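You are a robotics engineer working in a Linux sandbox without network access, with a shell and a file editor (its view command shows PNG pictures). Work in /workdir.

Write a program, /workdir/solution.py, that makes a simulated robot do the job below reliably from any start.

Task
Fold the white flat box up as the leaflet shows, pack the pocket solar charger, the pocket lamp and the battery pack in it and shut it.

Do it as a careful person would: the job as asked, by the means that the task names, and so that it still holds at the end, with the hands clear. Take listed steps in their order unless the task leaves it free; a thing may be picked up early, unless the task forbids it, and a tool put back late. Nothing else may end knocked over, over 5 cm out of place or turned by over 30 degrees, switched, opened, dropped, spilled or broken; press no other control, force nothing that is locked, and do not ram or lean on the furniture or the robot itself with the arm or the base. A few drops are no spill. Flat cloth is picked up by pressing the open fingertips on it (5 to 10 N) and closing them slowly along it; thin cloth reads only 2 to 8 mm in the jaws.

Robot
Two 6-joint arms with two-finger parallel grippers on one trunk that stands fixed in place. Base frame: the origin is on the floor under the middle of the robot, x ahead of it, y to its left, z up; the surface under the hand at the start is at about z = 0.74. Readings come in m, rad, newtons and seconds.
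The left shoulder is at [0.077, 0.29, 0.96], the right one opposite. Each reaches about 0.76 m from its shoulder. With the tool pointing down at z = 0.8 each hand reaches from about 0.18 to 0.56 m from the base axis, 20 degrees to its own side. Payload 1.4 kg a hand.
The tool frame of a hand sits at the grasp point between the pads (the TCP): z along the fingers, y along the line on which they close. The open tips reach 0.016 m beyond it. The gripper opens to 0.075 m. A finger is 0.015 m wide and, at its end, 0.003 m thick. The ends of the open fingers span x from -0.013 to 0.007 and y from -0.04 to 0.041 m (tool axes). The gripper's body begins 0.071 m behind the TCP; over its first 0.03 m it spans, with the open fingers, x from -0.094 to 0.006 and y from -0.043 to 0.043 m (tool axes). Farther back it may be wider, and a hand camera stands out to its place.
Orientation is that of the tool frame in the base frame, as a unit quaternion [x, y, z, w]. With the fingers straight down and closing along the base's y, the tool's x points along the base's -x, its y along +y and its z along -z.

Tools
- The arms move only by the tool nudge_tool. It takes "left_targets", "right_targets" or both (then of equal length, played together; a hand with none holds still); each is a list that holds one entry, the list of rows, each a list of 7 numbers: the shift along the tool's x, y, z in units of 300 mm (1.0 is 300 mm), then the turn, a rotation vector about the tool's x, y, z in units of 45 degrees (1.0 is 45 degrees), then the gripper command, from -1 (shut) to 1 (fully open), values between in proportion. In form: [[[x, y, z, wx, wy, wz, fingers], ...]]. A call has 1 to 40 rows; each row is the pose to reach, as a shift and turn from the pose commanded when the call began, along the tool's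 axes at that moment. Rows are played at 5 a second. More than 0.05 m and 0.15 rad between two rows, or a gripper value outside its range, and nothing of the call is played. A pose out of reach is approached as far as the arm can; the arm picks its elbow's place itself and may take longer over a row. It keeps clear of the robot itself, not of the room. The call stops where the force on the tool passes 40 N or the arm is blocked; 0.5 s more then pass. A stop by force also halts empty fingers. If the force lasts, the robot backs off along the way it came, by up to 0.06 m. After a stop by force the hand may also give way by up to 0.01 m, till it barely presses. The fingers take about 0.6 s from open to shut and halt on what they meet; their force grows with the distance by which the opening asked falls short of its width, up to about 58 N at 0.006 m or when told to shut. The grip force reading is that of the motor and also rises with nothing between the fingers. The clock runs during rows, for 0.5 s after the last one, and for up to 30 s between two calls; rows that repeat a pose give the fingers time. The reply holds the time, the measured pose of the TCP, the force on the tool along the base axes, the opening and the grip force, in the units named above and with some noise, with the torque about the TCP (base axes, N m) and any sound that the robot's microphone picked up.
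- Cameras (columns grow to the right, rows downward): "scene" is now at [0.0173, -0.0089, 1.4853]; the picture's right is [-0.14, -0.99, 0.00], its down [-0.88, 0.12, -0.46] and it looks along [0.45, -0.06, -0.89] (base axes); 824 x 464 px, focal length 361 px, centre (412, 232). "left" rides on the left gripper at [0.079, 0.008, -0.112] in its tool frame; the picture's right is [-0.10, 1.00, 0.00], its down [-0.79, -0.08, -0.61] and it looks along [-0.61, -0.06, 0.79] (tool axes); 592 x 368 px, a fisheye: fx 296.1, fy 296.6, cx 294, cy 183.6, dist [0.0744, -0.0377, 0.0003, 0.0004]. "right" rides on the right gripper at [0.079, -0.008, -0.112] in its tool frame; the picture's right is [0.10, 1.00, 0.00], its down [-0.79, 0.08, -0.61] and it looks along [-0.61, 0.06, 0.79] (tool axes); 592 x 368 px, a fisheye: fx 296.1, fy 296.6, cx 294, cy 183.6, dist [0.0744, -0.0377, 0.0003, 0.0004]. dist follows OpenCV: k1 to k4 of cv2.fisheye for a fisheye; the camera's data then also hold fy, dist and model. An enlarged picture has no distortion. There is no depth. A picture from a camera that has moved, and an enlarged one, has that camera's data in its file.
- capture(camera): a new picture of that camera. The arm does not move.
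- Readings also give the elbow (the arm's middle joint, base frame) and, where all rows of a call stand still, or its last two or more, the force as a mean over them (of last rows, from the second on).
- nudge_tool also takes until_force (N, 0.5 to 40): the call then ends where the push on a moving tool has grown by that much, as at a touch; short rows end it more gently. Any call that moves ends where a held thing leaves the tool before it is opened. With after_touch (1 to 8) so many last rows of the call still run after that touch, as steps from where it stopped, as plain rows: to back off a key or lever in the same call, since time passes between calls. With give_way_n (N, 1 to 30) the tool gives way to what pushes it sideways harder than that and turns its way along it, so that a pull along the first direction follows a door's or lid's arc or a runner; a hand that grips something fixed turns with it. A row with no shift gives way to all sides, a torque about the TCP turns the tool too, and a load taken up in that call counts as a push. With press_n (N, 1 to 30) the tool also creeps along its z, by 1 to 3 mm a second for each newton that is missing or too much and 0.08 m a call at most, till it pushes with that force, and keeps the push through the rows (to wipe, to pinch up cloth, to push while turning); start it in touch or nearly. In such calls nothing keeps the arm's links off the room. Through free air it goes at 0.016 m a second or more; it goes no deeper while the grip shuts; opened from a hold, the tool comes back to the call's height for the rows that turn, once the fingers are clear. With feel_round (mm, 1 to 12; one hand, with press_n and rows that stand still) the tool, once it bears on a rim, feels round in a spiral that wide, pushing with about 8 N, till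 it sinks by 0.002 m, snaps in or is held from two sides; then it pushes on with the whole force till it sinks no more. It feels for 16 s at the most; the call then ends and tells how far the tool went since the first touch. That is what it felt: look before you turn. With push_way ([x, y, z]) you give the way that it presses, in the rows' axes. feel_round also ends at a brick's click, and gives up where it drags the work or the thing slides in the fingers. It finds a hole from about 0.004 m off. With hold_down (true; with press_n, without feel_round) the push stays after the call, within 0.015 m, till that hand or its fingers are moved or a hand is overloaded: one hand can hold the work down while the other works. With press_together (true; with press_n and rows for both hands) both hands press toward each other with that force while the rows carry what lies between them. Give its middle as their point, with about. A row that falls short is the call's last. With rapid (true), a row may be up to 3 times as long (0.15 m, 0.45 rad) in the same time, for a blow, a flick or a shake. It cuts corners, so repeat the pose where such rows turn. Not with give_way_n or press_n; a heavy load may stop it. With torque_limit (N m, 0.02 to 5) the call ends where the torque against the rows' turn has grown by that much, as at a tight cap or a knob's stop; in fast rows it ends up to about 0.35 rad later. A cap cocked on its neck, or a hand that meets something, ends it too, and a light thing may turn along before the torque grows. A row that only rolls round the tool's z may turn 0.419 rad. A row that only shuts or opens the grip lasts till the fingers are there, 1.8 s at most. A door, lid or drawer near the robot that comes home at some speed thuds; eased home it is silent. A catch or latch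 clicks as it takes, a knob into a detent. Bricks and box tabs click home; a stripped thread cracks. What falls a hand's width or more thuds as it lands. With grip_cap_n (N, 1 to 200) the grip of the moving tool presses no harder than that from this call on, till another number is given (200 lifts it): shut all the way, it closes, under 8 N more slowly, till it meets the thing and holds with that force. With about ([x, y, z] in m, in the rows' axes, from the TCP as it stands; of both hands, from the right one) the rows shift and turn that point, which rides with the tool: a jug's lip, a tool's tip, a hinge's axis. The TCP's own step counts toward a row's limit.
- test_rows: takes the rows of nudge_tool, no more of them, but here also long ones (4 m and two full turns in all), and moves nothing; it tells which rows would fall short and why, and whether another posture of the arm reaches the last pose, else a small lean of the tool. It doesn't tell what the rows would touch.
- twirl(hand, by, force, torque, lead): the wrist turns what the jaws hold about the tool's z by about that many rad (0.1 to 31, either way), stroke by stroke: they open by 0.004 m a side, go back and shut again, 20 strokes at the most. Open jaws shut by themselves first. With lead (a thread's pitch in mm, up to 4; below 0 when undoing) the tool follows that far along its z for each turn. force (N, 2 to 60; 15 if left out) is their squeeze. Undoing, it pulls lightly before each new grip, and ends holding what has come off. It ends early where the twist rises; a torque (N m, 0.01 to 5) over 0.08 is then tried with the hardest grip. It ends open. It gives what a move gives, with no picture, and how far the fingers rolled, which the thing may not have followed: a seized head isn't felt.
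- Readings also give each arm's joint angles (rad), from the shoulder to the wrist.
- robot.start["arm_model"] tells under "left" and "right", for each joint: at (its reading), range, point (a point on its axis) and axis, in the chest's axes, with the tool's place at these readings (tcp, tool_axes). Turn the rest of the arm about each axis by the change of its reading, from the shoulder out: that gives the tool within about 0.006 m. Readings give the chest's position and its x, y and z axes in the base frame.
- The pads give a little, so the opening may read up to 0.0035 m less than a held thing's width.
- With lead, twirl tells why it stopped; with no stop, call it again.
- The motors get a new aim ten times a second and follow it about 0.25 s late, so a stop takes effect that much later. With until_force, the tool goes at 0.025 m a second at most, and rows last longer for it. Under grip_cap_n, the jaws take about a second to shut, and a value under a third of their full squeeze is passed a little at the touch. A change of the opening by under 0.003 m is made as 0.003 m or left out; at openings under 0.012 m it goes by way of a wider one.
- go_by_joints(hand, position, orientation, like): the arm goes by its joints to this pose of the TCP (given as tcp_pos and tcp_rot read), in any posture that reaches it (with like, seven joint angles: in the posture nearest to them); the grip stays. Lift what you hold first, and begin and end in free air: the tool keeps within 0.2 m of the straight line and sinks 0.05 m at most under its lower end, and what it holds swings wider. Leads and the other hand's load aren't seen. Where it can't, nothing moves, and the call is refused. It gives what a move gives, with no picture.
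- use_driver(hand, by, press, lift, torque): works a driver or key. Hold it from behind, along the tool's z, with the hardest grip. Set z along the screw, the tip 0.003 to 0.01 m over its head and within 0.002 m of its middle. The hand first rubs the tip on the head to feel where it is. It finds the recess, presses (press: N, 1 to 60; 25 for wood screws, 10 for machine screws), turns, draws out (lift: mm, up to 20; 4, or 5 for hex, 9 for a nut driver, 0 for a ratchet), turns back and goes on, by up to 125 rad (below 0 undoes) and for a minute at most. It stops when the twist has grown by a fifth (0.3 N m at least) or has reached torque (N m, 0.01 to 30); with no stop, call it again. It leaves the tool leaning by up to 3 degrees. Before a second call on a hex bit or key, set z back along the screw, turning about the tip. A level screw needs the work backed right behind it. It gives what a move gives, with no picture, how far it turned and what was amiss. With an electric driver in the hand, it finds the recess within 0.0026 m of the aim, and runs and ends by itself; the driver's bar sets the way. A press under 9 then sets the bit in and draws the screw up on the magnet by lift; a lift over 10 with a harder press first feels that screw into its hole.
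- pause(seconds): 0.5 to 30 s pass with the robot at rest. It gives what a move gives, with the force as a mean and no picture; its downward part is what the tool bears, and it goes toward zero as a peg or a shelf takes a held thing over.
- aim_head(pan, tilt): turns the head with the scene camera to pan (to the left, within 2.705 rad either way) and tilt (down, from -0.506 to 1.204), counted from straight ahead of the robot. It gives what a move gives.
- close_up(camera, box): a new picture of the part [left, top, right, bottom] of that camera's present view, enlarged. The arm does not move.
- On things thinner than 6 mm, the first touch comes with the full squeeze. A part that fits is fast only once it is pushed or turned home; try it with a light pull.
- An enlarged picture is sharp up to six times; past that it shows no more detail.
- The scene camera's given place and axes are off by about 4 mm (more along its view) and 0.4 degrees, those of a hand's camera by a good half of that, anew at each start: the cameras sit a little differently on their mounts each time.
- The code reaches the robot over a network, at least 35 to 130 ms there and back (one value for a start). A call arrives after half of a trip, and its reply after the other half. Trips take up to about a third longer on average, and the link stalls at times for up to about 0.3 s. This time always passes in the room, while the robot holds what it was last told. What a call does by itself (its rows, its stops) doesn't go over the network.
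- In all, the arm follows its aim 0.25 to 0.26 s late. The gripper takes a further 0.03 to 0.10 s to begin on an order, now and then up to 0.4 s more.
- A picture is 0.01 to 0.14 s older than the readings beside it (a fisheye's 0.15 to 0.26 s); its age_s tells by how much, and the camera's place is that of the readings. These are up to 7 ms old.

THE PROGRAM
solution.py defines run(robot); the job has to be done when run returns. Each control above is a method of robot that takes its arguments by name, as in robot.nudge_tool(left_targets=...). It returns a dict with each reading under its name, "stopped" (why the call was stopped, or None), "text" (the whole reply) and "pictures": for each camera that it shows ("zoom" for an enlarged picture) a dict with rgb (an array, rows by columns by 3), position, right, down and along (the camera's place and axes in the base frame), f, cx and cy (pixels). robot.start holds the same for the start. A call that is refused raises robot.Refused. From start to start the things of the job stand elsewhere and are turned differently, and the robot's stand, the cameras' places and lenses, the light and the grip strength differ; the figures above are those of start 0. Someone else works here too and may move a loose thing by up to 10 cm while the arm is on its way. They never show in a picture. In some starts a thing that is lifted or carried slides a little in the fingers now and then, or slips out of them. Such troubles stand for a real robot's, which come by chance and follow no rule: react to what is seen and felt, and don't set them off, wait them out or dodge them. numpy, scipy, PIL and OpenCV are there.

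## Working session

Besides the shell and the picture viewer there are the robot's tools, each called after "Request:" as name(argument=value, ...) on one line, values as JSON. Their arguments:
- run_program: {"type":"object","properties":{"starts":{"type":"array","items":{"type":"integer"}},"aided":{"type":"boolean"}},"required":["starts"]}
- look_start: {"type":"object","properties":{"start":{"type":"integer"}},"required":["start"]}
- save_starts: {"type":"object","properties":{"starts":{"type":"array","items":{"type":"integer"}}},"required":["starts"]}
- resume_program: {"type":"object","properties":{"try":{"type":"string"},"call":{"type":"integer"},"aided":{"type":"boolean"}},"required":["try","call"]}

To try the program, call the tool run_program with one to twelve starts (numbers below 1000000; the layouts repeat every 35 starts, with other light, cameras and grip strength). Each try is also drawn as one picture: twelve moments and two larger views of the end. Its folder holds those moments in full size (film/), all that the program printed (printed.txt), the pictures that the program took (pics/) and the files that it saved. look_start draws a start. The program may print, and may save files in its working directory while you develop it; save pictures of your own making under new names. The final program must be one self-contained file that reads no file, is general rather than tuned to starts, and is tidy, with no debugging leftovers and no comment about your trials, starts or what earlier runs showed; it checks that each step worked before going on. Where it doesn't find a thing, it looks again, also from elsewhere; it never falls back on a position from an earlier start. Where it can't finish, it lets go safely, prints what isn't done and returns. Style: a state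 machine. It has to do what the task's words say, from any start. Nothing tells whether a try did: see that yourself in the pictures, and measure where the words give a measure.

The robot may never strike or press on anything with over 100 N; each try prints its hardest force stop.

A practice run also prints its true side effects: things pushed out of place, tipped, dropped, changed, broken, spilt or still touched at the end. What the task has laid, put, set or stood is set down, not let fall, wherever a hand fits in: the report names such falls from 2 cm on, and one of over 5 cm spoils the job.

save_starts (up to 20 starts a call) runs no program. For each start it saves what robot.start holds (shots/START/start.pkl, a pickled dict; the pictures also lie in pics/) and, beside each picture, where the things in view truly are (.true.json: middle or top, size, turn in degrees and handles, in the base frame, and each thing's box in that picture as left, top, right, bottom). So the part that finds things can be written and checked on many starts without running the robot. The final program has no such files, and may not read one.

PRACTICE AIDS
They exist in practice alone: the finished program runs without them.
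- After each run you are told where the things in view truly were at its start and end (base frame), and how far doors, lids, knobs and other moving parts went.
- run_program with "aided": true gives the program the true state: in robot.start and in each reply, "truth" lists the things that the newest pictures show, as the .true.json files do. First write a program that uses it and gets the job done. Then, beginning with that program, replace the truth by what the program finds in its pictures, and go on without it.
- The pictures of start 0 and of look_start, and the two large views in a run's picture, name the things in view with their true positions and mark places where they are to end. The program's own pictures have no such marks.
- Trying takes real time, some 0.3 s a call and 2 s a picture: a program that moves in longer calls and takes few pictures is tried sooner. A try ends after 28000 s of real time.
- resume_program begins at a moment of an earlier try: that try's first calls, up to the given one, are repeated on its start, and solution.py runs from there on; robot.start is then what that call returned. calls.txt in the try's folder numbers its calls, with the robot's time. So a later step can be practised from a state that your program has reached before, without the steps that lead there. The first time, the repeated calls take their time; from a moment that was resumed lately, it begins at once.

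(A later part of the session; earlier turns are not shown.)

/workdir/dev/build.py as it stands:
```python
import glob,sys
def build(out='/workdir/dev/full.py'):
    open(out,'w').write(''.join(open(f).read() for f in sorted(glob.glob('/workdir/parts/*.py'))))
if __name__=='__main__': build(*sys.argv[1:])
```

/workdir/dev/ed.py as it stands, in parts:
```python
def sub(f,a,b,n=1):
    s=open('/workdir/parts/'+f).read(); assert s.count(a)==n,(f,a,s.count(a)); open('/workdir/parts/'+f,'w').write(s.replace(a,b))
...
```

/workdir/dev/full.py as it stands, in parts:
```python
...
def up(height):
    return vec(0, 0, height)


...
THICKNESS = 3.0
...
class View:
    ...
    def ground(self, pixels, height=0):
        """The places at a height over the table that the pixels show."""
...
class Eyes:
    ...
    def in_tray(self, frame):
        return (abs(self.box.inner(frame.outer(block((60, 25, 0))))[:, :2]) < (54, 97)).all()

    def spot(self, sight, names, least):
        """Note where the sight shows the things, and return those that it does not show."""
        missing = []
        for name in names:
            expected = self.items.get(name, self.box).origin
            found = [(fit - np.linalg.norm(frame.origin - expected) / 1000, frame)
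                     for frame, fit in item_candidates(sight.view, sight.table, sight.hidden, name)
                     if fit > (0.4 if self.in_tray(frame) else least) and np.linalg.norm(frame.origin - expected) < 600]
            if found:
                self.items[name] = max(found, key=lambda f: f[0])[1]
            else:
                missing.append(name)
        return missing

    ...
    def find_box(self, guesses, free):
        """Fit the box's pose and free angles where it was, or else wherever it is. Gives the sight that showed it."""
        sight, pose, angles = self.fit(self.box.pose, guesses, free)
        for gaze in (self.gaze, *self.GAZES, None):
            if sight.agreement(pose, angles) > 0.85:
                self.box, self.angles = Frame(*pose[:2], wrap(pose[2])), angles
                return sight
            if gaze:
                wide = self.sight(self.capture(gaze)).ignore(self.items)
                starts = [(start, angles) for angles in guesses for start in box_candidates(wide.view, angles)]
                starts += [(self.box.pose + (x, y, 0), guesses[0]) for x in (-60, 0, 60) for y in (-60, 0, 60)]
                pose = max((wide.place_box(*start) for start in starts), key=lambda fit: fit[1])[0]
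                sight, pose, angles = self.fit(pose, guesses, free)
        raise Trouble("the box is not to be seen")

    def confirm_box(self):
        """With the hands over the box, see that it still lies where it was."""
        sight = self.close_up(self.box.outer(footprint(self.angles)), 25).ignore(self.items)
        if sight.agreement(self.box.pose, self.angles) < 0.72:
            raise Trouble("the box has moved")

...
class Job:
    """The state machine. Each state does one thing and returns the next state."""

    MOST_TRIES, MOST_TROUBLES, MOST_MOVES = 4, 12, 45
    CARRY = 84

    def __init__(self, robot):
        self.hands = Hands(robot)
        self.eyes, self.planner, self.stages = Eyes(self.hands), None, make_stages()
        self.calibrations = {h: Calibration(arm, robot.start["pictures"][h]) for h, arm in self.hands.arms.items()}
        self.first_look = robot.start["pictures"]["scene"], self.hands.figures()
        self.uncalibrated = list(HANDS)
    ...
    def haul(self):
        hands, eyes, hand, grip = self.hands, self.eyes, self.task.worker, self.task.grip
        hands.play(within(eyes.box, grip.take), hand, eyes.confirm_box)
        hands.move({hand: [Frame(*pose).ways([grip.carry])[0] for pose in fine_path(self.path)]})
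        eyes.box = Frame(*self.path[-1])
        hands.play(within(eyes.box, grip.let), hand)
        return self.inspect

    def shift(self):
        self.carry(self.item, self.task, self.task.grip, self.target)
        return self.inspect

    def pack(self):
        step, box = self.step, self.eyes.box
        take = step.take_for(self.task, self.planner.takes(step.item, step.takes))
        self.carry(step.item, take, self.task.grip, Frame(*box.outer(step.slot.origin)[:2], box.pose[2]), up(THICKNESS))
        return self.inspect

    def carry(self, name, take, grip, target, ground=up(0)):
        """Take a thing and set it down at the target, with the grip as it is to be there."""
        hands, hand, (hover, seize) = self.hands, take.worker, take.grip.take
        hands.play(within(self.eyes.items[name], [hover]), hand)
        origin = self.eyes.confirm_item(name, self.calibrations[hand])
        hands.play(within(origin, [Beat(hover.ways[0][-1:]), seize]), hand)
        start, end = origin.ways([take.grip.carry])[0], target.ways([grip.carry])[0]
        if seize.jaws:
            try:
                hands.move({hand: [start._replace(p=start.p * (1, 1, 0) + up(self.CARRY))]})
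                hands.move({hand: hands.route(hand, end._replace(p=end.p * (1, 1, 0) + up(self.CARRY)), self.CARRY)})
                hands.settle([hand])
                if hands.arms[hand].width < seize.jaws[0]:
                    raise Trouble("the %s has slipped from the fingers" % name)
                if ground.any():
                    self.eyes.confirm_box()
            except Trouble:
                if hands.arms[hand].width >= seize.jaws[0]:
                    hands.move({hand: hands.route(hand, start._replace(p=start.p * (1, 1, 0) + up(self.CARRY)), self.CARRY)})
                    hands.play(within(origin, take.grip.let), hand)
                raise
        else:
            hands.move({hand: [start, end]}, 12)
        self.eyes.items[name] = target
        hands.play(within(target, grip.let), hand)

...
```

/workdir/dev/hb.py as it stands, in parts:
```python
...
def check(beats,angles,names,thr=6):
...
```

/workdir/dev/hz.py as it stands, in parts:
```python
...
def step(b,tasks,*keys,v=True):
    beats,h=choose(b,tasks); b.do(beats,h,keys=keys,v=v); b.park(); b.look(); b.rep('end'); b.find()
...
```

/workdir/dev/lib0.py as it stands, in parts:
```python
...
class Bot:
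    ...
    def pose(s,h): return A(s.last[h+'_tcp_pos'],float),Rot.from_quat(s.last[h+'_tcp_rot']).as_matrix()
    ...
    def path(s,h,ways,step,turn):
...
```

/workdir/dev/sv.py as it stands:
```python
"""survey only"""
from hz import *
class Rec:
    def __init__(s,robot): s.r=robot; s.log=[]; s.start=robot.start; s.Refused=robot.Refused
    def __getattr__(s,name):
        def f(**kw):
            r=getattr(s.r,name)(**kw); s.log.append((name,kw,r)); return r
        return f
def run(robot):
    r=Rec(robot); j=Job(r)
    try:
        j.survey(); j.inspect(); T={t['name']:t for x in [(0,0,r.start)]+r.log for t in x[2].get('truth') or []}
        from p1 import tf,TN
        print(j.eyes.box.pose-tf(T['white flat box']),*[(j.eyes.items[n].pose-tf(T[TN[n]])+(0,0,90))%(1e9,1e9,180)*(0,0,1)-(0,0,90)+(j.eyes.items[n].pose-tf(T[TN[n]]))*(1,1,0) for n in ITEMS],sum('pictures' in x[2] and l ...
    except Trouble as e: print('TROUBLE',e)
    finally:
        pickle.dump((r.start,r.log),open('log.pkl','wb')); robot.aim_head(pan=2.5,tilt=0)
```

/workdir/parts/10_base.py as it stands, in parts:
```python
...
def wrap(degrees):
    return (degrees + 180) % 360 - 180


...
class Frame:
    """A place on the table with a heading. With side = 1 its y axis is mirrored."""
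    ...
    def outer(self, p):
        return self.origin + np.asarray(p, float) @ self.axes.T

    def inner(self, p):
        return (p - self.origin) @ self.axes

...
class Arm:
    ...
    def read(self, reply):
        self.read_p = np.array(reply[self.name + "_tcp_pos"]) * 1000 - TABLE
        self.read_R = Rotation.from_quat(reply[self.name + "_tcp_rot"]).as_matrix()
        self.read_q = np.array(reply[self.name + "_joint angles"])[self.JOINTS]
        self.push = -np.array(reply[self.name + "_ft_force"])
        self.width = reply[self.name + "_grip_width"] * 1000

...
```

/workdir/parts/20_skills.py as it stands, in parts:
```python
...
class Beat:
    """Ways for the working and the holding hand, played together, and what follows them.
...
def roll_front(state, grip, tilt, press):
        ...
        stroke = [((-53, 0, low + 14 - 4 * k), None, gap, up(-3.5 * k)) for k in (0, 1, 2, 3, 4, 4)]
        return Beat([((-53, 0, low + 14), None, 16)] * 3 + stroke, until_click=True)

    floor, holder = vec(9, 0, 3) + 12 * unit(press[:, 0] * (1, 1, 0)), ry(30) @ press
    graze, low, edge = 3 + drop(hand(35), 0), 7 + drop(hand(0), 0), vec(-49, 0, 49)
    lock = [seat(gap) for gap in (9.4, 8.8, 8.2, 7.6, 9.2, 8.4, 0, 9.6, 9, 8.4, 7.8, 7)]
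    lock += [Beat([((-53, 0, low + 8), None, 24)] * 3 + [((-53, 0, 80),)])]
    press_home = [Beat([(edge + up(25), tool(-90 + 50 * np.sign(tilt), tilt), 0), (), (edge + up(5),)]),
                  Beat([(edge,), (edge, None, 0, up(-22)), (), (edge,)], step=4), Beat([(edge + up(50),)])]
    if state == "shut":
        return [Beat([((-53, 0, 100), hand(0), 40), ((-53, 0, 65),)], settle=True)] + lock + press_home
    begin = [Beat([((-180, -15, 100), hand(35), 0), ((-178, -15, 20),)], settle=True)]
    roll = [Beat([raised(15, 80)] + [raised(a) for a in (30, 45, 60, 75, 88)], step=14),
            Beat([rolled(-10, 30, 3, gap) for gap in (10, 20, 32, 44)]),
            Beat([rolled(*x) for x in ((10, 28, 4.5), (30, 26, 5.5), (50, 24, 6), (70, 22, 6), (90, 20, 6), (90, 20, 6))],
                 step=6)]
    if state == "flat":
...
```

```bash
cd /workdir/dev; cat > /tmp/e1.py <<'EOF'
from ed import *
sub('20_skills','''Beat([(edge,), (edge, None, 0, up(-22)), (), (edge,)], step=4), Beat([(edge + up(50),)])]''',
 '''Beat([(edge,), (edge, None, 0, up(-24)), ()], step=4), Beat([(edge,), (edge + up(50),)], step=20)]''')
sub('40_see','''    def spot(self, sight, names, least):''','''    def box_lies_at(self, box):
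        """What is in the tray goes along with it."""
        for name, frame in self.items.items():
            if self.in_tray(frame):
                place = box.outer(self.box.inner(frame.origin))
                self.items[name] = Frame(*place[:2], frame.pose[2] + box.pose[2] - self.box.pose[2])
        self.box = box

    def spot(self, sight, names, least):''')
sub('40_see','''                self.box, self.angles = Frame(*pose[:2], wrap(pose[2])), angles
''','''                self.box_lies_at(Frame(*pose[:2], wrap(pose[2])))
                self.angles = angles
''')
sub('50_job','eyes.box = Frame(*self.path[-1])','eyes.box_lies_at(Frame(*self.path[-1]))')
sub('50_job','MOST_TRIES, MOST_TROUBLES, MOST_MOVES = 4, 12, 45','MOST_TRIES, MOST_TROUBLES, MOST_MOVES = 5, 20, 55')
sub('50_job','self.carry(self.item, self.task, self.task.grip, self.target)','self.carry(self.item, self.task, self.task.grip, self.target, lambda: None)')
sub('50_job','''        self.carry(step.item, take, self.task.grip, Frame(*box.outer(step.slot.origin)[:2], box.pose[2]), up(THICKNESS))''',
'''        slot = Frame(*box.outer(step.slot.origin)[:2], box.pose[2])
        self.carry(step.item, take, self.task.grip, slot, self.eyes.confirm_box)''')
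sub('50_job','''def carry(self, name, take, grip, target, ground=up(0)):
        """Take a thing and set it down at the target, with the grip as it is to be there."""''','''def carry(self, name, take, grip, target, check):
        """Take a thing and, if the check passes, set it down at the target, with the grip as it is to be there."""''')
sub('50_job','''                if ground.any():
                    self.eyes.confirm_box()
''','''                check()
''')
EOF
cat ed.py; python3 -c "
import sys; sys.path.insert(0,'/workdir/dev'); exec(open('/tmp/e1.py').read())"; cd ..; python3 dev/build.py; python3 -c "
import sys; sys.path.insert(0,'dev'); import sv, dj, sim"
cat > solution.py <<'EOF'
import sys; sys.path.insert(0,'/workdir/dev')
from sv import run
EOF
```

```text
def sub(f,a,b,n=1):
    s=open('/workdir/parts/'+f).read(); assert s.count(a)==n,(f,a,s.count(a)); open('/workdir/parts/'+f,'w').write(s.replace(a,b))
def span(f,a,b,new):
    s=open('/workdir/parts/'+f).read(); i=s.index(a); j=s.index(b,i) if b else len(s); open('/workdir/parts/'+f,'w').write(s[:i]+new+s[j:])
Traceback (most recent call last):
  File "<string>", line 2, in <module>
    import sys; sys.path.insert(0,'/workdir/dev'); exec(open('/tmp/e1.py').read())
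                                                   ~~~~^^^^^^^^^^^^^^^^^^^^^^^^^^^
  File "<string>", line 2, in <module>
    import sys; sys.path.insert(0,'/workdir/dev'); exec(open('/tmp/e1.py').read())
    
  File "/workdir/dev/ed.py", line 2, in sub
    s=open('/workdir/parts/'+f).read(); assert s.count(a)==n,(f,a,s.count(a)); open('/workdir/parts/'+f,'w').write(s.replace(a,b))
      ~~~~^^^^^^^^^^^^^^^^^^^^^
FileNotFoundError: [Errno 2] No such file or directory: '/workdir/parts/20_skills'
```

```bash
cd /workdir/dev; cat > ed.py <<'EOF'
def path(f): return '/workdir/parts/'+f+('' if f.endswith('.py') else '.py')
def sub(f,a,b,n=1):
    s=open(path(f)).read(); assert s.count(a)==n,(f,a,s.count(a)); open(path(f),'w').write(s.replace(a,b))
def span(f,a,b,new):
    s=open(path(f)).read(); i=s.index(a); j=s.index(b,i) if b else len(s); open(path(f),'w').write(s[:i]+new+s[j:])
EOF
PYTHONPATH=/workdir/dev python3 /tmp/e1.py; cd ..; python3 dev/build.py; python3 -c "
import sys; sys.path.insert(0,'dev'); import sv, dj, sim"
```

```text
(no output)
```

Request:
run_program(starts=[107,108,109,110,111,112,113,114,115,116,117], aided=true)

```text
start 107: the program ran to its end; ended at 17 s after 13 calls; force stops 0; side effects: none; picture: runs/125_start107/film.png
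truly, at the start (base frame, m): white flat box middle [0.416, -0.119, 0.741], turned -20.0 degrees; pocket solar charger middle [0.282, 0.091, 0.748], turned 91.0 degrees; white flat box inside top [0.416, -0.117, 0.743], turned -20.0 degrees; pocket lamp middle [0.451, 0.193, 0.749], turned 73.0 degrees; battery pack middle [0.582, 0.136, 0.749], turned 128.0 degrees; white flat box left front ear middle [0.276, -0.155, 0.741], turned to -0.0 degrees (shut 90.0, open 0.0); white flat box left side middle [0.303, -0.078, 0.741], turned to 0.0 degrees (shut 90.0, open 0.0); white flat box front wall middle [0.389, -0.193, 0.741], turned to -0.0 degrees (shut 90.0, open 0.0); white flat box wall top middle [0.38, -0.218, 0.741], turned to -0.0 degrees (shut 90.0, open 0.0); white flat box inner wall middle [0.371, -0.242, 0.741], turned to -0.0 degrees (shut 90.0, open 0.0); white flat box left lid wing middle [0.367, 0.064, 0.741], turned to 0.0 degrees (shut 90.0, open 0.0); white flat box left back ear middle [0.33, -0.005, 0.741], turned to 0.0 degrees (shut 90.0, open 0.0); white flat box back wall middle [0.442, -0.044, 0.741], turned to -0.0 degrees (shut 90.0, open 0.0); white flat box right front ear middle [0.5, -0.236, 0.741], turned to -0.0 degrees (shut 90.0, open 0.0); white flat box lid flap middle [0.491, 0.091, 0.741], turned to 0.0 degrees (shut 90.0, open 0.0); white flat box right side middle [0.528, -0.159, 0.741], turned to 0.0 degrees (shut 90.0, open 0.0)
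truly, at the end (base frame, m): white flat box middle [0.416, -0.119, 0.741], turned -20.0 degrees; pocket solar charger middle [0.282, 0.091, 0.748], turned 91.0 degrees; white flat box inside top [0.416, -0.117, 0.743], turned -20.0 degrees; pocket lamp middle [0.451, 0.193, 0.749], turned 73.0 degrees; battery pack middle [0.582, 0.136, 0.749], turned 128.0 degrees; white flat box inner wall middle [0.371, -0.242, 0.741], turned to -0.0 degrees (shut 90.0, open 0.0); red plug middle [0.277, -0.732, 0.746], turned 0.0 degrees; yellow plug middle [0.337, -0.727, 0.746], turned 0.0 degrees; white flat box wall top middle [0.38, -0.218, 0.741], turned to -0.0 degrees (shut 90.0, open 0.0); box leaflet middle [0.597, -0.485, 0.873], turned -91.0 degrees; white flat box front wall middle [0.389, -0.193, 0.741], turned to -0.0 degrees (shut 90.0, open 0.0); white plug middle [0.397, -0.747, 0.746], turned 0.0 degrees; white flat box left front ear middle [0.276, -0.155, 0.741], turned to -0.0 degrees (shut 90.0, open 0.0); green plug middle [0.307, -0.797, 0.746], turned 0.0 degrees; white flat box right front ear middle [0.5, -0.236, 0.741], turned to -0.0 degrees (shut 90.0, open 0.0); blue plug middle [0.367, -0.792, 0.746], turned 0.0 degrees
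truly, parts that move: white flat box left front ear turns from 90 (shut) to 0 (open) degrees: -0 at the start, -0 to -0 on the way, -0 at the end; white flat box left side turns from 90 (shut) to 0 (open) degrees: 0 at the start, 0 to 0 on the way, 0 at the end; white flat box front wall turns from 90 (shut) to 0 (open) degrees: -0 at the start, -0 to -0 on the way, -0 at the end; white flat box wall top turns from 90 (shut) to 0 (open) degrees: -0 at the start, -0 to -0 on the way, -0 at the end; white flat box inner wall turns from 90 (shut) to 0 (open) degrees: -0 at the start, -0 to -0 on the way, -0 at the end; white flat box left lid wing turns from 90 (shut) to 0 (open) degrees: 0 at the start, 0 to 0 on the way, 0 at the end; white flat box left back ear turns from 90 (shut) to 0 (open) degrees: 0 at the start, 0 to 0 on the way, 0 at the end; white flat box back wall turns from 90 (shut) to 0 (open) degrees: -0 at the start, -0 to -0 on the way, -0 at the end
[-3.5  6.   0.3] [-3.7  4.2 -0.2] [-5.1  3.8 -0. ] [-3.5  5.4 -0.7] 8

start 108: the program ran to its end; ended at 16 s after 12 calls; force stops 0; side effects: none; picture: runs/125_start108/film.png
truly, at the start (base frame, m): white flat box middle [0.417, -0.206, 0.741], turned -78.0 degrees; pocket solar charger middle [0.338, 0.082, 0.748], turned -82.0 degrees; white flat box inside top [0.419, -0.205, 0.743], turned -78.0 degrees; pocket lamp middle [0.36, -0.007, 0.749], turned -152.0 degrees; battery pack middle [0.615, 0.063, 0.749], turned -157.0 degrees; white flat box left front ear middle [0.312, -0.106, 0.741], turned to -0.0 degrees (shut 90.0, open 0.0); white flat box wall top middle [0.314, -0.227, 0.741], turned to -0.0 degrees (shut 90.0, open 0.0); white flat box inner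 wall middle [0.289, -0.233, 0.741], turned to -0.0 degrees (shut 90.0, open 0.0); white flat box front wall middle [0.339, -0.222, 0.741], turned to -0.0 degrees (shut 90.0, open 0.0); white flat box left side middle [0.392, -0.089, 0.741], turned to 0.0 degrees (shut 90.0, open 0.0); white flat box right front ear middle [0.362, -0.339, 0.741], turned to -0.0 degrees (shut 90.0, open 0.0); white flat box left back ear middle [0.469, -0.073, 0.741], turned to 0.0 degrees (shut 90.0, open 0.0); white flat box back wall middle [0.495, -0.189, 0.741], turned to -0.0 degrees (shut 90.0, open 0.0); white flat box right side middle [0.442, -0.322, 0.741], turned to 0.0 degrees (shut 90.0, open 0.0); white flat box right back ear middle [0.519, -0.306, 0.741], turned to 0.0 degrees (shut 90.0, open 0.0); white flat box left lid wing middle [0.547, -0.067, 0.741], turned to 0.0 degrees (shut 90.0, open 0.0)
truly, at the end (base frame, m): white flat box middle [0.417, -0.206, 0.741], turned -78.0 degrees; pocket solar charger middle [0.338, 0.082, 0.748], turned -82.0 degrees; white flat box inside top [0.419, -0.205, 0.743], turned -78.0 degrees; pocket lamp middle [0.36, -0.007, 0.749], turned -152.0 degrees; battery pack middle [0.615, 0.063, 0.749], turned -157.0 degrees; white flat box right front ear middle [0.362, -0.339, 0.741], turned to -0.0 degrees (shut 90.0, open 0.0); white flat box inner wall middle [0.289, -0.233, 0.741], turned to -0.0 degrees (shut 90.0, open 0.0); white flat box right side middle [0.442, -0.322, 0.741], turned to 0.0 degrees (shut 90.0, open 0.0); white flat box wall top middle [0.314, -0.227, 0.741], turned to -0.0 degrees (shut 90.0, open 0.0); white flat box front wall middle [0.339, -0.222, 0.741], turned to -0.0 degrees (shut 90.0, open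 0.0); white flat box right back ear middle [0.519, -0.306, 0.741], turned to 0.0 degrees (shut 90.0, open 0.0); white flat box left front ear middle [0.312, -0.106, 0.741], turned to -0.0 degrees (shut 90.0, open 0.0); white flat box back wall middle [0.495, -0.189, 0.741], turned to -0.0 degrees (shut 90.0, open 0.0); box leaflet middle [0.668, -0.542, 0.873], turned -85.0 degrees; white flat box right lid wing middle [0.592, -0.279, 0.741], turned to 0.0 degrees (shut 90.0, open 0.0); white flat box left side middle [0.392, -0.089, 0.741], turned to 0.0 degrees (shut 90.0, open 0.0)
truly, parts that move: white flat box left front ear turns from 90 (shut) to 0 (open) degrees: -0 at the start, -0 to -0 on the way, -0 at the end; white flat box wall top turns from 90 (shut) to 0 (open) degrees: -0 at the start, -0 to -0 on the way, -0 at the end; white flat box inner wall turns from 90 (shut) to 0 (open) degrees: -0 at the start, -0 to -0 on the way, -0 at the end; white flat box front wall turns from 90 (shut) to 0 (open) degrees: -0 at the start, -0 to -0 on the way, -0 at the end; white flat box left side turns from 90 (shut) to 0 (open) degrees: 0 at the start, 0 to 0 on the way, 0 at the end; white flat box right front ear turns from 90 (shut) to 0 (open) degrees: -0 at the start, -0 to -0 on the way, -0 at the end; white flat box left back ear turns from 90 (shut) to 0 (open) degrees: 0 at the start, 0 to 0 on the way, 0 at the end; white flat box back wall turns from 90 (shut) to 0 (open) degrees: -0 at the start, -0 to -0 on the way, -0 at the end
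[14.   0.5 -0.7] [16.8  0.9 -1.6] [15.9 -0.2 -1.2] [17.2 -3.2 -1.2] 7

start 109: the program ran to its end; ended at 15 s after 13 calls; force stops 0; side effects: none; picture: runs/125_start109/film.png
truly, at the start (base frame, m): white flat box middle [0.452, -0.299, 0.741], turned 149.0 degrees; pocket solar charger middle [0.345, 0.033, 0.748], turned -172.0 degrees; white flat box inside top [0.451, -0.301, 0.743], turned 149.0 degrees; pocket lamp middle [0.5, -0.009, 0.749], turned -72.0 degrees; battery pack middle [0.69, -0.032, 0.749], turned 150.0 degrees; white flat box right back ear middle [0.31, -0.306, 0.741], turned to 0.0 degrees (shut 90.0, open 0.0); white flat box right side middle [0.35, -0.239, 0.741], turned to 0.0 degrees (shut 90.0, open 0.0); white flat box right lid wing middle [0.28, -0.378, 0.741], turned to 0.0 degrees (shut 90.0, open 0.0); white flat box right front ear middle [0.391, -0.168, 0.741], turned to -0.0 degrees (shut 90.0, open 0.0); white flat box back wall middle [0.412, -0.368, 0.741], turned to -0.0 degrees (shut 90.0, open 0.0); white flat box lid middle [0.374, -0.431, 0.741], turned to -0.0 degrees (shut 90.0, open 0.0); white flat box front wall middle [0.493, -0.231, 0.741], turned to -0.0 degrees (shut 90.0, open 0.0); white flat box lid flap middle [0.338, -0.491, 0.741], turned to 0.0 degrees (shut 90.0, open 0.0); white flat box wall top middle [0.506, -0.209, 0.741], turned to -0.0 degrees (shut 90.0, open 0.0); white flat box inner wall middle [0.519, -0.187, 0.741], turned to -0.0 degrees (shut 90.0, open 0.0); white flat box left back ear middle [0.514, -0.428, 0.741], turned to 0.0 degrees (shut 90.0, open 0.0)
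truly, at the end (base frame, m): white flat box middle [0.452, -0.299, 0.741], turned 149.0 degrees; pocket solar charger middle [0.345, 0.033, 0.748], turned -172.0 degrees; white flat box inside top [0.451, -0.301, 0.743], turned 149.0 degrees; pocket lamp middle [0.5, -0.009, 0.749], turned -72.0 degrees; battery pack middle [0.69, -0.032, 0.749], turned 150.0 degrees; white flat box right lid wing middle [0.28, -0.378, 0.741], turned to 0.0 degrees (shut 90.0, open 0.0); white flat box lid flap middle [0.338, -0.491, 0.741], turned to 0.0 degrees (shut 90.0, open 0.0); white flat box lid middle [0.374, -0.431, 0.741], turned to -0.0 degrees (shut 90.0, open 0.0); white flat box right back ear middle [0.31, -0.306, 0.741], turned to 0.0 degrees (shut 90.0, open 0.0); white flat box back wall middle [0.412, -0.368, 0.741], turned to -0.0 degrees (shut 90.0, open 0.0); white flat box left lid wing middle [0.466, -0.489, 0.741], turned to 0.0 degrees (shut 90.0, open 0.0); white flat box right side middle [0.35, -0.239, 0.741], turned to 0.0 degrees (shut 90.0, open 0.0); white flat box left back ear middle [0.514, -0.428, 0.741], turned to 0.0 degrees (shut 90.0, open 0.0); white flat box left side middle [0.555, -0.36, 0.741], turned to 0.0 degrees (shut 90.0, open 0.0); white flat box right front ear middle [0.391, -0.168, 0.741], turned to -0.0 degrees (shut 90.0, open 0.0); white flat box front wall middle [0.493, -0.231, 0.741], turned to -0.0 degrees (shut 90.0, open 0.0)
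truly, parts that move: white flat box right back ear turns from 90 (shut) to 0 (open) degrees: 0 at the start, 0 to 0 on the way, 0 at the end; white flat box right side turns from 90 (shut) to 0 (open) degrees: 0 at the start, 0 to 0 on the way, 0 at the end; white flat box right lid wing turns from 90 (shut) to 0 (open) degrees: 0 at the start, 0 to 0 on the way, 0 at the end; white flat box right front ear turns from 90 (shut) to 0 (open) degrees: -0 at the start, -0 to -0 on the way, -0 at the end; white flat box back wall turns from 90 (shut) to 0 (open) degrees: -0 at the start, -0 to -0 on the way, -0 at the end; white flat box lid turns from 90 (shut) to 0 (open) degrees: -0 at the start, -0 to -0 on the way, -0 at the end; white flat box front wall turns from 90 (shut) to 0 (open) degrees: -0 at the start, -0 to -0 on the way, -0 at the end; white flat box lid flap turns from 90 (shut) to 0 (open) degrees: 0 at the start, 0 to 0 on the way, 0 at the end
[ 1.5  6.  -0. ] [ 2.3  5.8 -0.3] [ 2.4  3.9 -0.5] [ 3.3  3.3 -2.1] 8

start 110: the program ran to its end; ended at 17 s after 13 calls; force stops 0; side effects: none; picture: runs/125_start110/film.png
truly, at the start (base frame, m): white flat box middle [0.46, -0.094, 0.741], turned -86.0 degrees; pocket solar charger middle [0.33, 0.19, 0.748], turned 44.0 degrees; white flat box inside top [0.461, -0.093, 0.743], turned -86.0 degrees; pocket lamp middle [0.472, 0.13, 0.749], turned -44.0 degrees; battery pack middle [0.594, 0.134, 0.749], turned 31.0 degrees; white flat box inner wall middle [0.33, -0.104, 0.741], turned to -0.0 degrees (shut 90.0, open 0.0); white flat box wall top middle [0.355, -0.102, 0.741], turned to -0.0 degrees (shut 90.0, open 0.0); white flat box front wall middle [0.381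, -0.1, 0.741], turned to -0.0 degrees (shut 90.0, open 0.0); white flat box left front ear middle [0.369, 0.019, 0.741], turned to -0.0 degrees (shut 90.0, open 0.0); white flat box right front ear middle [0.388, -0.219, 0.741], turned to 0.0 degrees (shut 90.0, open 0.0); white flat box left side middle [0.45, 0.025, 0.741], turned to 0.0 degrees (shut 90.0, open 0.0); white flat box left back ear middle [0.529, 0.031, 0.741], turned to 0.0 degrees (shut 90.0, open 0.0); white flat box right side middle [0.469, -0.212, 0.741], turned to -0.0 degrees (shut 90.0, open 0.0); white flat box back wall middle [0.539, -0.087, 0.741], turned to 0.0 degrees (shut 90.0, open 0.0); white flat box left lid wing middle [0.607, 0.027, 0.741], turned to 0.0 degrees (shut 90.0, open 0.0); white flat box right back ear middle [0.547, -0.206, 0.741], turned to 0.0 degrees (shut 90.0, open 0.0)
truly, at the end (base frame, m): white flat box middle [0.46, -0.094, 0.741], turned -86.0 degrees; pocket solar charger middle [0.33, 0.19, 0.748], turned 44.0 degrees; white flat box inside top [0.461, -0.093, 0.743], turned -86.0 degrees; pocket lamp middle [0.472, 0.13, 0.749], turned -44.0 degrees; battery pack middle [0.594, 0.134, 0.749], turned 31.0 degrees; white flat box right front ear middle [0.388, -0.219, 0.741], turned to 0.0 degrees (shut 90.0, open 0.0); box leaflet middle [0.62, -0.433, 0.873], turned -85.0 degrees; white flat box right side middle [0.469, -0.212, 0.741], turned to -0.0 degrees (shut 90.0, open 0.0); white plug middle [0.447, -0.747, 0.746], turned 0.0 degrees; white flat box inner wall middle [0.33, -0.104, 0.741], turned to -0.0 degrees (shut 90.0, open 0.0); white flat box wall top middle [0.355, -0.102, 0.741], turned to -0.0 degrees (shut 90.0, open 0.0);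 white flat box front wall middle [0.381, -0.1, 0.741], turned to -0.0 degrees (shut 90.0, open 0.0); white flat box right back ear middle [0.547, -0.206, 0.741], turned to 0.0 degrees (shut 90.0, open 0.0)
truly, parts that move: white flat box inner wall turns from 90 (shut) to 0 (open) degrees: -0 at the start, -0 to -0 on the way, -0 at the end; white flat box wall top turns from 90 (shut) to 0 (open) degrees: -0 at the start, -0 to -0 on the way, -0 at the end; white flat box front wall turns from 90 (shut) to 0 (open) degrees: -0 at the start, -0 to -0 on the way, -0 at the end; white flat box left front ear turns from 90 (shut) to 0 (open) degrees: -0 at the start, -0 to -0 on the way, -0 at the end; white flat box right front ear turns from 90 (shut) to 0 (open) degrees: 0 at the start, 0 to 0 on the way, 0 at the end; white flat box left side turns from 90 (shut) to 0 (open) degrees: 0 at the start, 0 to 0 on the way, 0 at the end; white flat box left back ear turns from 90 (shut) to 0 (open) degrees: 0 at the start, 0 to 0 on the way, 0 at the end; white flat box right side turns from 90 (shut) to 0 (open) degrees: -0 at the start, -0 to -0 on the way, -0 at the end
[ 1.5 -3.   0.7] [ 0.3 -4.3 -0. ] [ 1.2 -4.   0.8] [-0.5 -3.8 -1.2] 8

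start 111: the program ran to its end; ended at 17 s after 13 calls; force stops 0; side effects: none; picture: runs/125_start111/film.png
truly, at the start (base frame, m): white flat box middle [0.385, -0.059, 0.741], turned 170.0 degrees; pocket solar charger middle [0.288, 0.149, 0.748], turned -147.0 degrees; white flat box inside top [0.384, -0.061, 0.743], turned 170.0 degrees; pocket lamp middle [0.398, 0.201, 0.749], turned 79.0 degrees; battery pack middle [0.577, 0.139, 0.749], turned -142.0 degrees; white flat box right side middle [0.267, -0.039, 0.741], turned to 0.0 degrees (shut 90.0, open 0.0); white flat box right back ear middle [0.254, -0.116, 0.741], turned to 0.0 degrees (shut 90.0, open 0.0); white flat box right front ear middle [0.281, 0.042, 0.741], turned to -0.0 degrees (shut 90.0, open 0.0); white flat box back wall middle [0.371, -0.137, 0.741], turned to -0.0 degrees (shut 90.0, open 0.0); white flat box front wall middle [0.398, 0.019, 0.741], turned to -0.0 degrees (shut 90.0, open 0.0); white flat box right lid wing middle [0.251, -0.194, 0.741], turned to 0.0 degrees (shut 90.0, open 0.0); white flat box wall top middle [0.403, 0.045, 0.741], turned to -0.0 degrees (shut 90.0, open 0.0); white flat box inner wall middle [0.407, 0.07, 0.741], turned to -0.0 degrees (shut 90.0, open 0.0); white flat box lid middle [0.358, -0.21, 0.741], turned to -0.0 degrees (shut 90.0, open 0.0); white flat box left side middle [0.502, -0.079, 0.741], turned to 0.0 degrees (shut 90.0, open 0.0); white flat box left back ear middle [0.488, -0.157, 0.741], turned to 0.0 degrees (shut 90.0, open 0.0)
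truly, at the end (base frame, m): white flat box middle [0.385, -0.059, 0.741], turned 170.0 degrees; pocket solar charger middle [0.288, 0.149, 0.748], turned -147.0 degrees; white flat box inside top [0.384, -0.061, 0.743], turned 170.0 degrees; pocket lamp middle [0.398, 0.201, 0.749], turned 79.0 degrees; battery pack middle [0.577, 0.139, 0.749], turned -142.0 degrees; white flat box lid flap middle [0.346, -0.279, 0.741], turned to 0.0 degrees (shut 90.0, open 0.0); red plug middle [0.277, -0.732, 0.746], turned 0.0 degrees; white flat box right lid wing middle [0.251, -0.194, 0.741], turned to 0.0 degrees (shut 90.0, open 0.0); white flat box lid middle [0.358, -0.21, 0.741], turned to -0.0 degrees (shut 90.0, open 0.0); white flat box left lid wing middle [0.465, -0.231, 0.741], turned to 0.0 degrees (shut 90.0, open 0.0); green plug middle [0.307, -0.797, 0.746], turned 0.0 degrees; box leaflet middle [0.631, -0.386, 0.873], turned -85.0 degrees; white flat box right back ear middle [0.254, -0.116, 0.741], turned to 0.0 degrees (shut 90.0, open 0.0); white flat box back wall middle [0.371, -0.137, 0.741], turned to -0.0 degrees (shut 90.0, open 0.0); white flat box left back ear middle [0.488, -0.157, 0.741], turned to 0.0 degrees (shut 90.0, open 0.0)
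truly, parts that move: white flat box right side turns from 90 (shut) to 0 (open) degrees: 0 at the start, 0 to 0 on the way, 0 at the end; white flat box right back ear turns from 90 (shut) to 0 (open) degrees: 0 at the start, 0 to 0 on the way, 0 at the end; white flat box right front ear turns from 90 (shut) to 0 (open) degrees: -0 at the start, -0 to -0 on the way, -0 at the end; white flat box back wall turns from 90 (shut) to 0 (open) degrees: -0 at the start, -0 to -0 on the way, -0 at the end; white flat box front wall turns from 90 (shut) to 0 (open) degrees: -0 at the start, -0 to -0 on the way, -0 at the end; white flat box right lid wing turns from 90 (shut) to 0 (open) degrees: 0 at the start, 0 to 0 on the way, 0 at the end; white flat box wall top turns from 90 (shut) to 0 (open) degrees: -0 at the start, -0 to -0 on the way, -0 at the end; white flat box inner wall turns from 90 (shut) to 0 (open) degrees: -0 at the start, -0 to -0 on the way, -0 at the end
[10.  -0.5  0. ] [ 9.  -1.4 -0.4] [ 9.5 -1.6 -0.5] [11.2 -0.5  0.7] 8

start 112: the program ran to its end; ended at 17 s after 13 calls; force stops 0; side effects: none; picture: runs/125_start112/film.png
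truly, at the start (base frame, m): white flat box middle [0.478, -0.049, 0.741], turned -173.0 degrees; pocket solar charger middle [0.361, 0.15, 0.748], turned -160.0 degrees; white flat box inside top [0.478, -0.051, 0.743], turned -173.0 degrees; pocket lamp middle [0.463, 0.147, 0.749], turned -131.0 degrees; battery pack middle [0.576, 0.119, 0.749], turned 7.0 degrees; white flat box right back ear middle [0.37, -0.142, 0.741], turned to 0.0 degrees (shut 90.0, open 0.0); white flat box right side middle [0.36, -0.064, 0.741], turned to 0.0 degrees (shut 90.0, open 0.0); white flat box right lid wing middle [0.39, -0.217, 0.741], turned to 0.0 degrees (shut 90.0, open 0.0); white flat box right front ear middle [0.35, 0.017, 0.741], turned to -0.0 degrees (shut 90.0, open 0.0); white flat box back wall middle [0.488, -0.128, 0.741], turned to -0.0 degrees (shut 90.0, open 0.0); white flat box lid middle [0.497, -0.201, 0.741], turned to -0.0 degrees (shut 90.0, open 0.0); white flat box front wall middle [0.468, 0.029, 0.741], turned to -0.0 degrees (shut 90.0, open 0.0); white flat box wall top middle [0.465, 0.055, 0.741], turned to -0.0 degrees (shut 90.0, open 0.0); white flat box lid flap middle [0.506, -0.27, 0.741], turned to 0.0 degrees (shut 90.0, open 0.0); white flat box inner wall middle [0.462, 0.08, 0.741], turned to -0.0 degrees (shut 90.0, open 0.0); white flat box left back ear middle [0.606, -0.113, 0.741], turned to 0.0 degrees (shut 90.0, open 0.0)
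truly, at the end (base frame, m): white flat box middle [0.478, -0.049, 0.741], turned -173.0 degrees; pocket solar charger middle [0.361, 0.15, 0.748], turned -160.0 degrees; white flat box inside top [0.478, -0.051, 0.743], turned -173.0 degrees; pocket lamp middle [0.463, 0.147, 0.749], turned -131.0 degrees; battery pack middle [0.576, 0.119, 0.749], turned 7.0 degrees; white flat box right lid wing middle [0.39, -0.217, 0.741], turned to 0.0 degrees (shut 90.0, open 0.0); white flat box lid flap middle [0.506, -0.27, 0.741], turned to 0.0 degrees (shut 90.0, open 0.0); red plug middle [0.327, -0.782, 0.746], turned 0.0 degrees; white flat box right back ear middle [0.37, -0.142, 0.741], turned to 0.0 degrees (shut 90.0, open 0.0); yellow plug middle [0.387, -0.777, 0.746], turned 0.0 degrees; white flat box lid middle [0.497, -0.201, 0.741], turned to -0.0 degrees (shut 90.0, open 0.0); white plug middle [0.447, -0.797, 0.746], turned 0.0 degrees; box leaflet middle [0.683, -0.508, 0.873], turned -88.0 degrees
truly, parts that move: white flat box right back ear turns from 90 (shut) to 0 (open) degrees: 0 at the start, 0 to 0 on the way, 0 at the end; white flat box right side turns from 90 (shut) to 0 (open) degrees: 0 at the start, 0 to 0 on the way, 0 at the end; white flat box right lid wing turns from 90 (shut) to 0 (open) degrees: 0 at the start, 0 to 0 on the way, 0 at the end; white flat box right front ear turns from 90 (shut) to 0 (open) degrees: -0 at the start, -0 to -0 on the way, -0 at the end; white flat box back wall turns from 90 (shut) to 0 (open) degrees: -0 at the start, -0 to -0 on the way, -0 at the end; white flat box lid turns from 90 (shut) to 0 (open) degrees: -0 at the start, -0 to -0 on the way, -0 at the end; white flat box front wall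 turns from 90 (shut) to 0 (open) degrees: -0 at the start, -0 to -0 on the way, -0 at the end; white flat box wall top turns from 90 (shut) to 0 (open) degrees: -0 at the start, -0 to -0 on the way, -0 at the end
[-4.5  1.   0. ] [-5.2  0.  -0.3] [-4.7  0.3 -0.9] [-4.1  0.4 -0.6] 8

start 113: the program ran to its end; ended at 18 s after 12 calls; force stops 0; side effects: none; picture: runs/125_start113/film.png
truly, at the start (base frame, m): white flat box middle [0.376, -0.032, 0.741], turned -157.0 degrees; pocket solar charger middle [0.495, 0.145, 0.748], turned 69.0 degrees; white flat box inside top [0.376, -0.034, 0.743], turned -157.0 degrees; pocket lamp middle [0.345, 0.189, 0.749], turned 14.0 degrees; battery pack middle [0.622, 0.161, 0.749], turned -71.0 degrees; white flat box right side middle [0.266, -0.079, 0.741], turned to 0.0 degrees (shut 90.0, open 0.0); white flat box right back ear middle [0.298, -0.151, 0.741], turned to 0.0 degrees (shut 90.0, open 0.0); white flat box back wall middle [0.407, -0.105, 0.741], turned to -0.0 degrees (shut 90.0, open 0.0); white flat box right front ear middle [0.234, -0.004, 0.741], turned to -0.0 degrees (shut 90.0, open 0.0); white flat box front wall middle [0.344, 0.041, 0.741], turned to -0.0 degrees (shut 90.0, open 0.0); white flat box right lid wing middle [0.338, -0.218, 0.741], turned to 0.0 degrees (shut 90.0, open 0.0); white flat box lid middle [0.436, -0.173, 0.741], turned to -0.0 degrees (shut 90.0, open 0.0); white flat box wall top middle [0.334, 0.065, 0.741], turned to -0.0 degrees (shut 90.0, open 0.0); white flat box inner wall middle [0.324, 0.088, 0.741], turned to -0.0 degrees (shut 90.0, open 0.0); white flat box left side middle [0.485, 0.015, 0.741], turned to 0.0 degrees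 (shut 90.0, open 0.0); white flat box left back ear middle [0.516, -0.057, 0.741], turned to 0.0 degrees (shut 90.0, open 0.0)
truly, at the end (base frame, m): white flat box middle [0.376, -0.032, 0.741], turned -157.0 degrees; pocket solar charger middle [0.495, 0.145, 0.748], turned 69.0 degrees; white flat box inside top [0.376, -0.034, 0.743], turned -157.0 degrees; pocket lamp middle [0.345, 0.189, 0.749], turned 14.0 degrees; battery pack middle [0.622, 0.161, 0.749], turned -71.0 degrees; white flat box right lid wing middle [0.338, -0.218, 0.741], turned to 0.0 degrees (shut 90.0, open 0.0); red plug middle [0.277, -0.732, 0.746], turned 0.0 degrees; white flat box lid flap middle [0.464, -0.237, 0.741], turned to 0.0 degrees (shut 90.0, open 0.0); white flat box right back ear middle [0.298, -0.151, 0.741], turned to 0.0 degrees (shut 90.0, open 0.0); green plug middle [0.307, -0.797, 0.746], turned 0.0 degrees; white flat box lid middle [0.436, -0.173, 0.741], turned to -0.0 degrees (shut 90.0, open 0.0); box leaflet middle [0.642, -0.437, 0.873], turned -90.0 degrees; white flat box right side middle [0.266, -0.079, 0.741], turned to 0.0 degrees (shut 90.0, open 0.0); white flat box back wall middle [0.407, -0.105, 0.741], turned to -0.0 degrees (shut 90.0, open 0.0); white flat box inner wall middle [0.324, 0.088, 0.741], turned to -0.0 degrees (shut 90.0, open 0.0)
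truly, parts that move: white flat box right side turns from 90 (shut) to 0 (open) degrees: 0 at the start, 0 to 0 on the way, 0 at the end; white flat box right back ear turns from 90 (shut) to 0 (open) degrees: 0 at the start, 0 to 0 on the way, 0 at the end; white flat box back wall turns from 90 (shut) to 0 (open) degrees: -0 at the start, -0 to -0 on the way, -0 at the end; white flat box right front ear turns from 90 (shut) to 0 (open) degrees: -0 at the start, -0 to -0 on the way, -0 at the end; white flat box front wall turns from 90 (shut) to 0 (open) degrees: -0 at the start, -0 to -0 on the way, -0 at the end; white flat box right lid wing turns from 90 (shut) to 0 (open) degrees: 0 at the start, 0 to 0 on the way, 0 at the end; white flat box lid turns from 90 (shut) to 0 (open) degrees: -0 at the start, -0 to -0 on the way, -0 at the end; white flat box wall top turns from 90 (shut) to 0 (open) degrees: -0 at the start, -0 to -0 on the way, -0 at the end
[ 0.  -1.   0.7] [-1.  -0.2 -0.4] [-1.3 -2.3  0.7] [-0.1  0.1  1.1] 7

start 114: the program ran to its end; ended at 16 s after 13 calls; force stops 0; side effects: none; picture: runs/125_start114/film.png
truly, at the start (base frame, m): white flat box middle [0.536, -0.249, 0.741], turned 138.0 degrees; pocket solar charger middle [0.377, -0.073, 0.748], turned 75.0 degrees; white flat box inside top [0.535, -0.25, 0.743], turned 138.0 degrees; pocket lamp middle [0.569, 0.028, 0.749], turned 121.0 degrees; battery pack middle [0.676, 0.02, 0.749], turned 105.0 degrees; white flat box right lid wing middle [0.351, -0.292, 0.741], turned to 0.0 degrees (shut 90.0, open 0.0); white flat box right back ear middle [0.395, -0.227, 0.741], turned to 0.0 degrees (shut 90.0, open 0.0); white flat box lid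 middle [0.433, -0.362, 0.741], turned to -0.0 degrees (shut 90.0, open 0.0); white flat box back wall middle [0.483, -0.308, 0.741], turned to -0.0 degrees (shut 90.0, open 0.0); white flat box right side middle [0.448, -0.169, 0.741], turned to 0.0 degrees (shut 90.0, open 0.0); white flat box lid flap middle [0.386, -0.414, 0.741], turned to 0.0 degrees (shut 90.0, open 0.0); white flat box right front ear middle [0.503, -0.108, 0.741], turned to -0.0 degrees (shut 90.0, open 0.0); white flat box left lid wing middle [0.511, -0.437, 0.741], turned to 0.0 degrees (shut 90.0, open 0.0); white flat box left back ear middle [0.571, -0.387, 0.741], turned to 0.0 degrees (shut 90.0, open 0.0); white flat box front wall middle [0.589, -0.19, 0.741], turned to -0.0 degrees (shut 90.0, open 0.0); white flat box wall top middle [0.607, -0.171, 0.741], turned to -0.0 degrees (shut 90.0, open 0.0)
truly, at the end (base frame, m): white flat box middle [0.536, -0.249, 0.741], turned 138.0 degrees; pocket solar charger middle [0.377, -0.073, 0.748], turned 75.0 degrees; white flat box inside top [0.535, -0.25, 0.743], turned 138.0 degrees; pocket lamp middle [0.569, 0.028, 0.749], turned 121.0 degrees; battery pack middle [0.676, 0.02, 0.749], turned 105.0 degrees; white flat box lid flap middle [0.386, -0.414, 0.741], turned to 0.0 degrees (shut 90.0, open 0.0); white flat box right lid wing middle [0.351, -0.292, 0.741], turned to 0.0 degrees (shut 90.0, open 0.0); white flat box lid middle [0.433, -0.362, 0.741], turned to -0.0 degrees (shut 90.0, open 0.0); white flat box left lid wing middle [0.511, -0.437, 0.741], turned to 0.0 degrees (shut 90.0, open 0.0); white flat box right back ear middle [0.395, -0.227, 0.741], turned to 0.0 degrees (shut 90.0, open 0.0); white flat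 box back wall middle [0.483, -0.308, 0.741], turned to -0.0 degrees (shut 90.0, open 0.0); white flat box left back ear middle [0.571, -0.387, 0.741], turned to 0.0 degrees (shut 90.0, open 0.0); white flat box right side middle [0.448, -0.169, 0.741], turned to 0.0 degrees (shut 90.0, open 0.0)
truly, parts that move: white flat box right lid wing turns from 90 (shut) to 0 (open) degrees: 0 at the start, 0 to 0 on the way, 0 at the end; white flat box right back ear turns from 90 (shut) to 0 (open) degrees: 0 at the start, 0 to 0 on the way, 0 at the end; white flat box lid turns from 90 (shut) to 0 (open) degrees: -0 at the start, -0 to -0 on the way, -0 at the end; white flat box back wall turns from 90 (shut) to 0 (open) degrees: -0 at the start, -0 to -0 on the way, -0 at the end; white flat box right side turns from 90 (shut) to 0 (open) degrees: 0 at the start, 0 to 0 on the way, 0 at the end; white flat box lid flap turns from 90 (shut) to 0 (open) degrees: 0 at the start, 0 to 0 on the way, 0 at the end; white flat box right front ear turns from 90 (shut) to 0 (open) degrees: -0 at the start, -0 to -0 on the way, -0 at the end; white flat box left lid wing turns from 90 (shut) to 0 (open) degrees: 0 at the start, 0 to 0 on the way, 0 at the end
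[2.  0.5 0. ] [ 1.5 -0.3 -1.3] [ 0.2 -0.2  0.6] [ 1.4 -0.3 -0.6] 8

start 115: the program ran to its end; ended at 17 s after 12 calls; force stops 0; side effects: none; picture: runs/125_start115/film.png
truly, at the start (base frame, m): white flat box middle [0.401, -0.139, 0.741], turned 122.0 degrees; pocket solar charger middle [0.273, 0.037, 0.748], turned -132.0 degrees; white flat box inside top [0.4, -0.14, 0.743], turned 122.0 degrees; pocket lamp middle [0.422, 0.102, 0.749], turned 75.0 degrees; battery pack middle [0.606, 0.047, 0.749], turned -133.0 degrees; white flat box back wall middle [0.334, -0.181, 0.741], turned to -0.0 degrees (shut 90.0, open 0.0); white flat box right back ear middle [0.272, -0.079, 0.741], turned to 0.0 degrees (shut 90.0, open 0.0); white flat box right side middle [0.339, -0.038, 0.741], turned to 0.0 degrees (shut 90.0, open 0.0); white flat box lid middle [0.271, -0.219, 0.741], turned to -0.0 degrees (shut 90.0, open 0.0); white flat box right lid wing middle [0.212, -0.129, 0.741], turned to 0.0 degrees (shut 90.0, open 0.0); white flat box front wall middle [0.469, -0.098, 0.741], turned to -0.0 degrees (shut 90.0, open 0.0); white flat box lid flap middle [0.211, -0.256, 0.741], turned to 0.0 degrees (shut 90.0, open 0.0); white flat box right front ear middle [0.409, 0.005, 0.741], turned to -0.0 degrees (shut 90.0, open 0.0); white flat box left back ear middle [0.396, -0.282, 0.741], turned to 0.0 degrees (shut 90.0, open 0.0); white flat box left lid wing middle [0.325, -0.313, 0.741], turned to 0.0 degrees (shut 90.0, open 0.0); white flat box wall top middle [0.491, -0.084, 0.741], turned to -0.0 degrees (shut 90.0, open 0.0)
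truly, at the end (base frame, m): white flat box middle [0.401, -0.139, 0.741], turned 122.0 degrees; pocket solar charger middle [0.273, 0.037, 0.748], turned -132.0 degrees; white flat box inside top [0.4, -0.14, 0.743], turned 122.0 degrees; pocket lamp middle [0.422, 0.102, 0.749], turned 75.0 degrees; battery pack middle [0.606, 0.047, 0.749], turned -133.0 degrees; white flat box left lid wing middle [0.325, -0.313, 0.741], turned to 0.0 degrees (shut 90.0, open 0.0); white flat box lid flap middle [0.211, -0.256, 0.741], turned to 0.0 degrees (shut 90.0, open 0.0); white flat box left back ear middle [0.396, -0.282, 0.741], turned to 0.0 degrees (shut 90.0, open 0.0); white flat box lid middle [0.271, -0.219, 0.741], turned to -0.0 degrees (shut 90.0, open 0.0); white flat box back wall middle [0.334, -0.181, 0.741], turned to -0.0 degrees (shut 90.0, open 0.0); white flat box left side middle [0.464, -0.241, 0.741], turned to 0.0 degrees (shut 90.0, open 0.0); white flat box right lid wing middle [0.212, -0.129, 0.741], turned to 0.0 degrees (shut 90.0, open 0.0); box leaflet middle [0.632, -0.535, 0.873], turned -85.0 degrees; red plug middle [0.277, -0.832, 0.746], turned 0.0 degrees; white flat box right back ear middle [0.272, -0.079, 0.741], turned to 0.0 degrees (shut 90.0, open 0.0); white flat box left front ear middle [0.533, -0.198, 0.741], turned to -0.0 degrees (shut 90.0, open 0.0)
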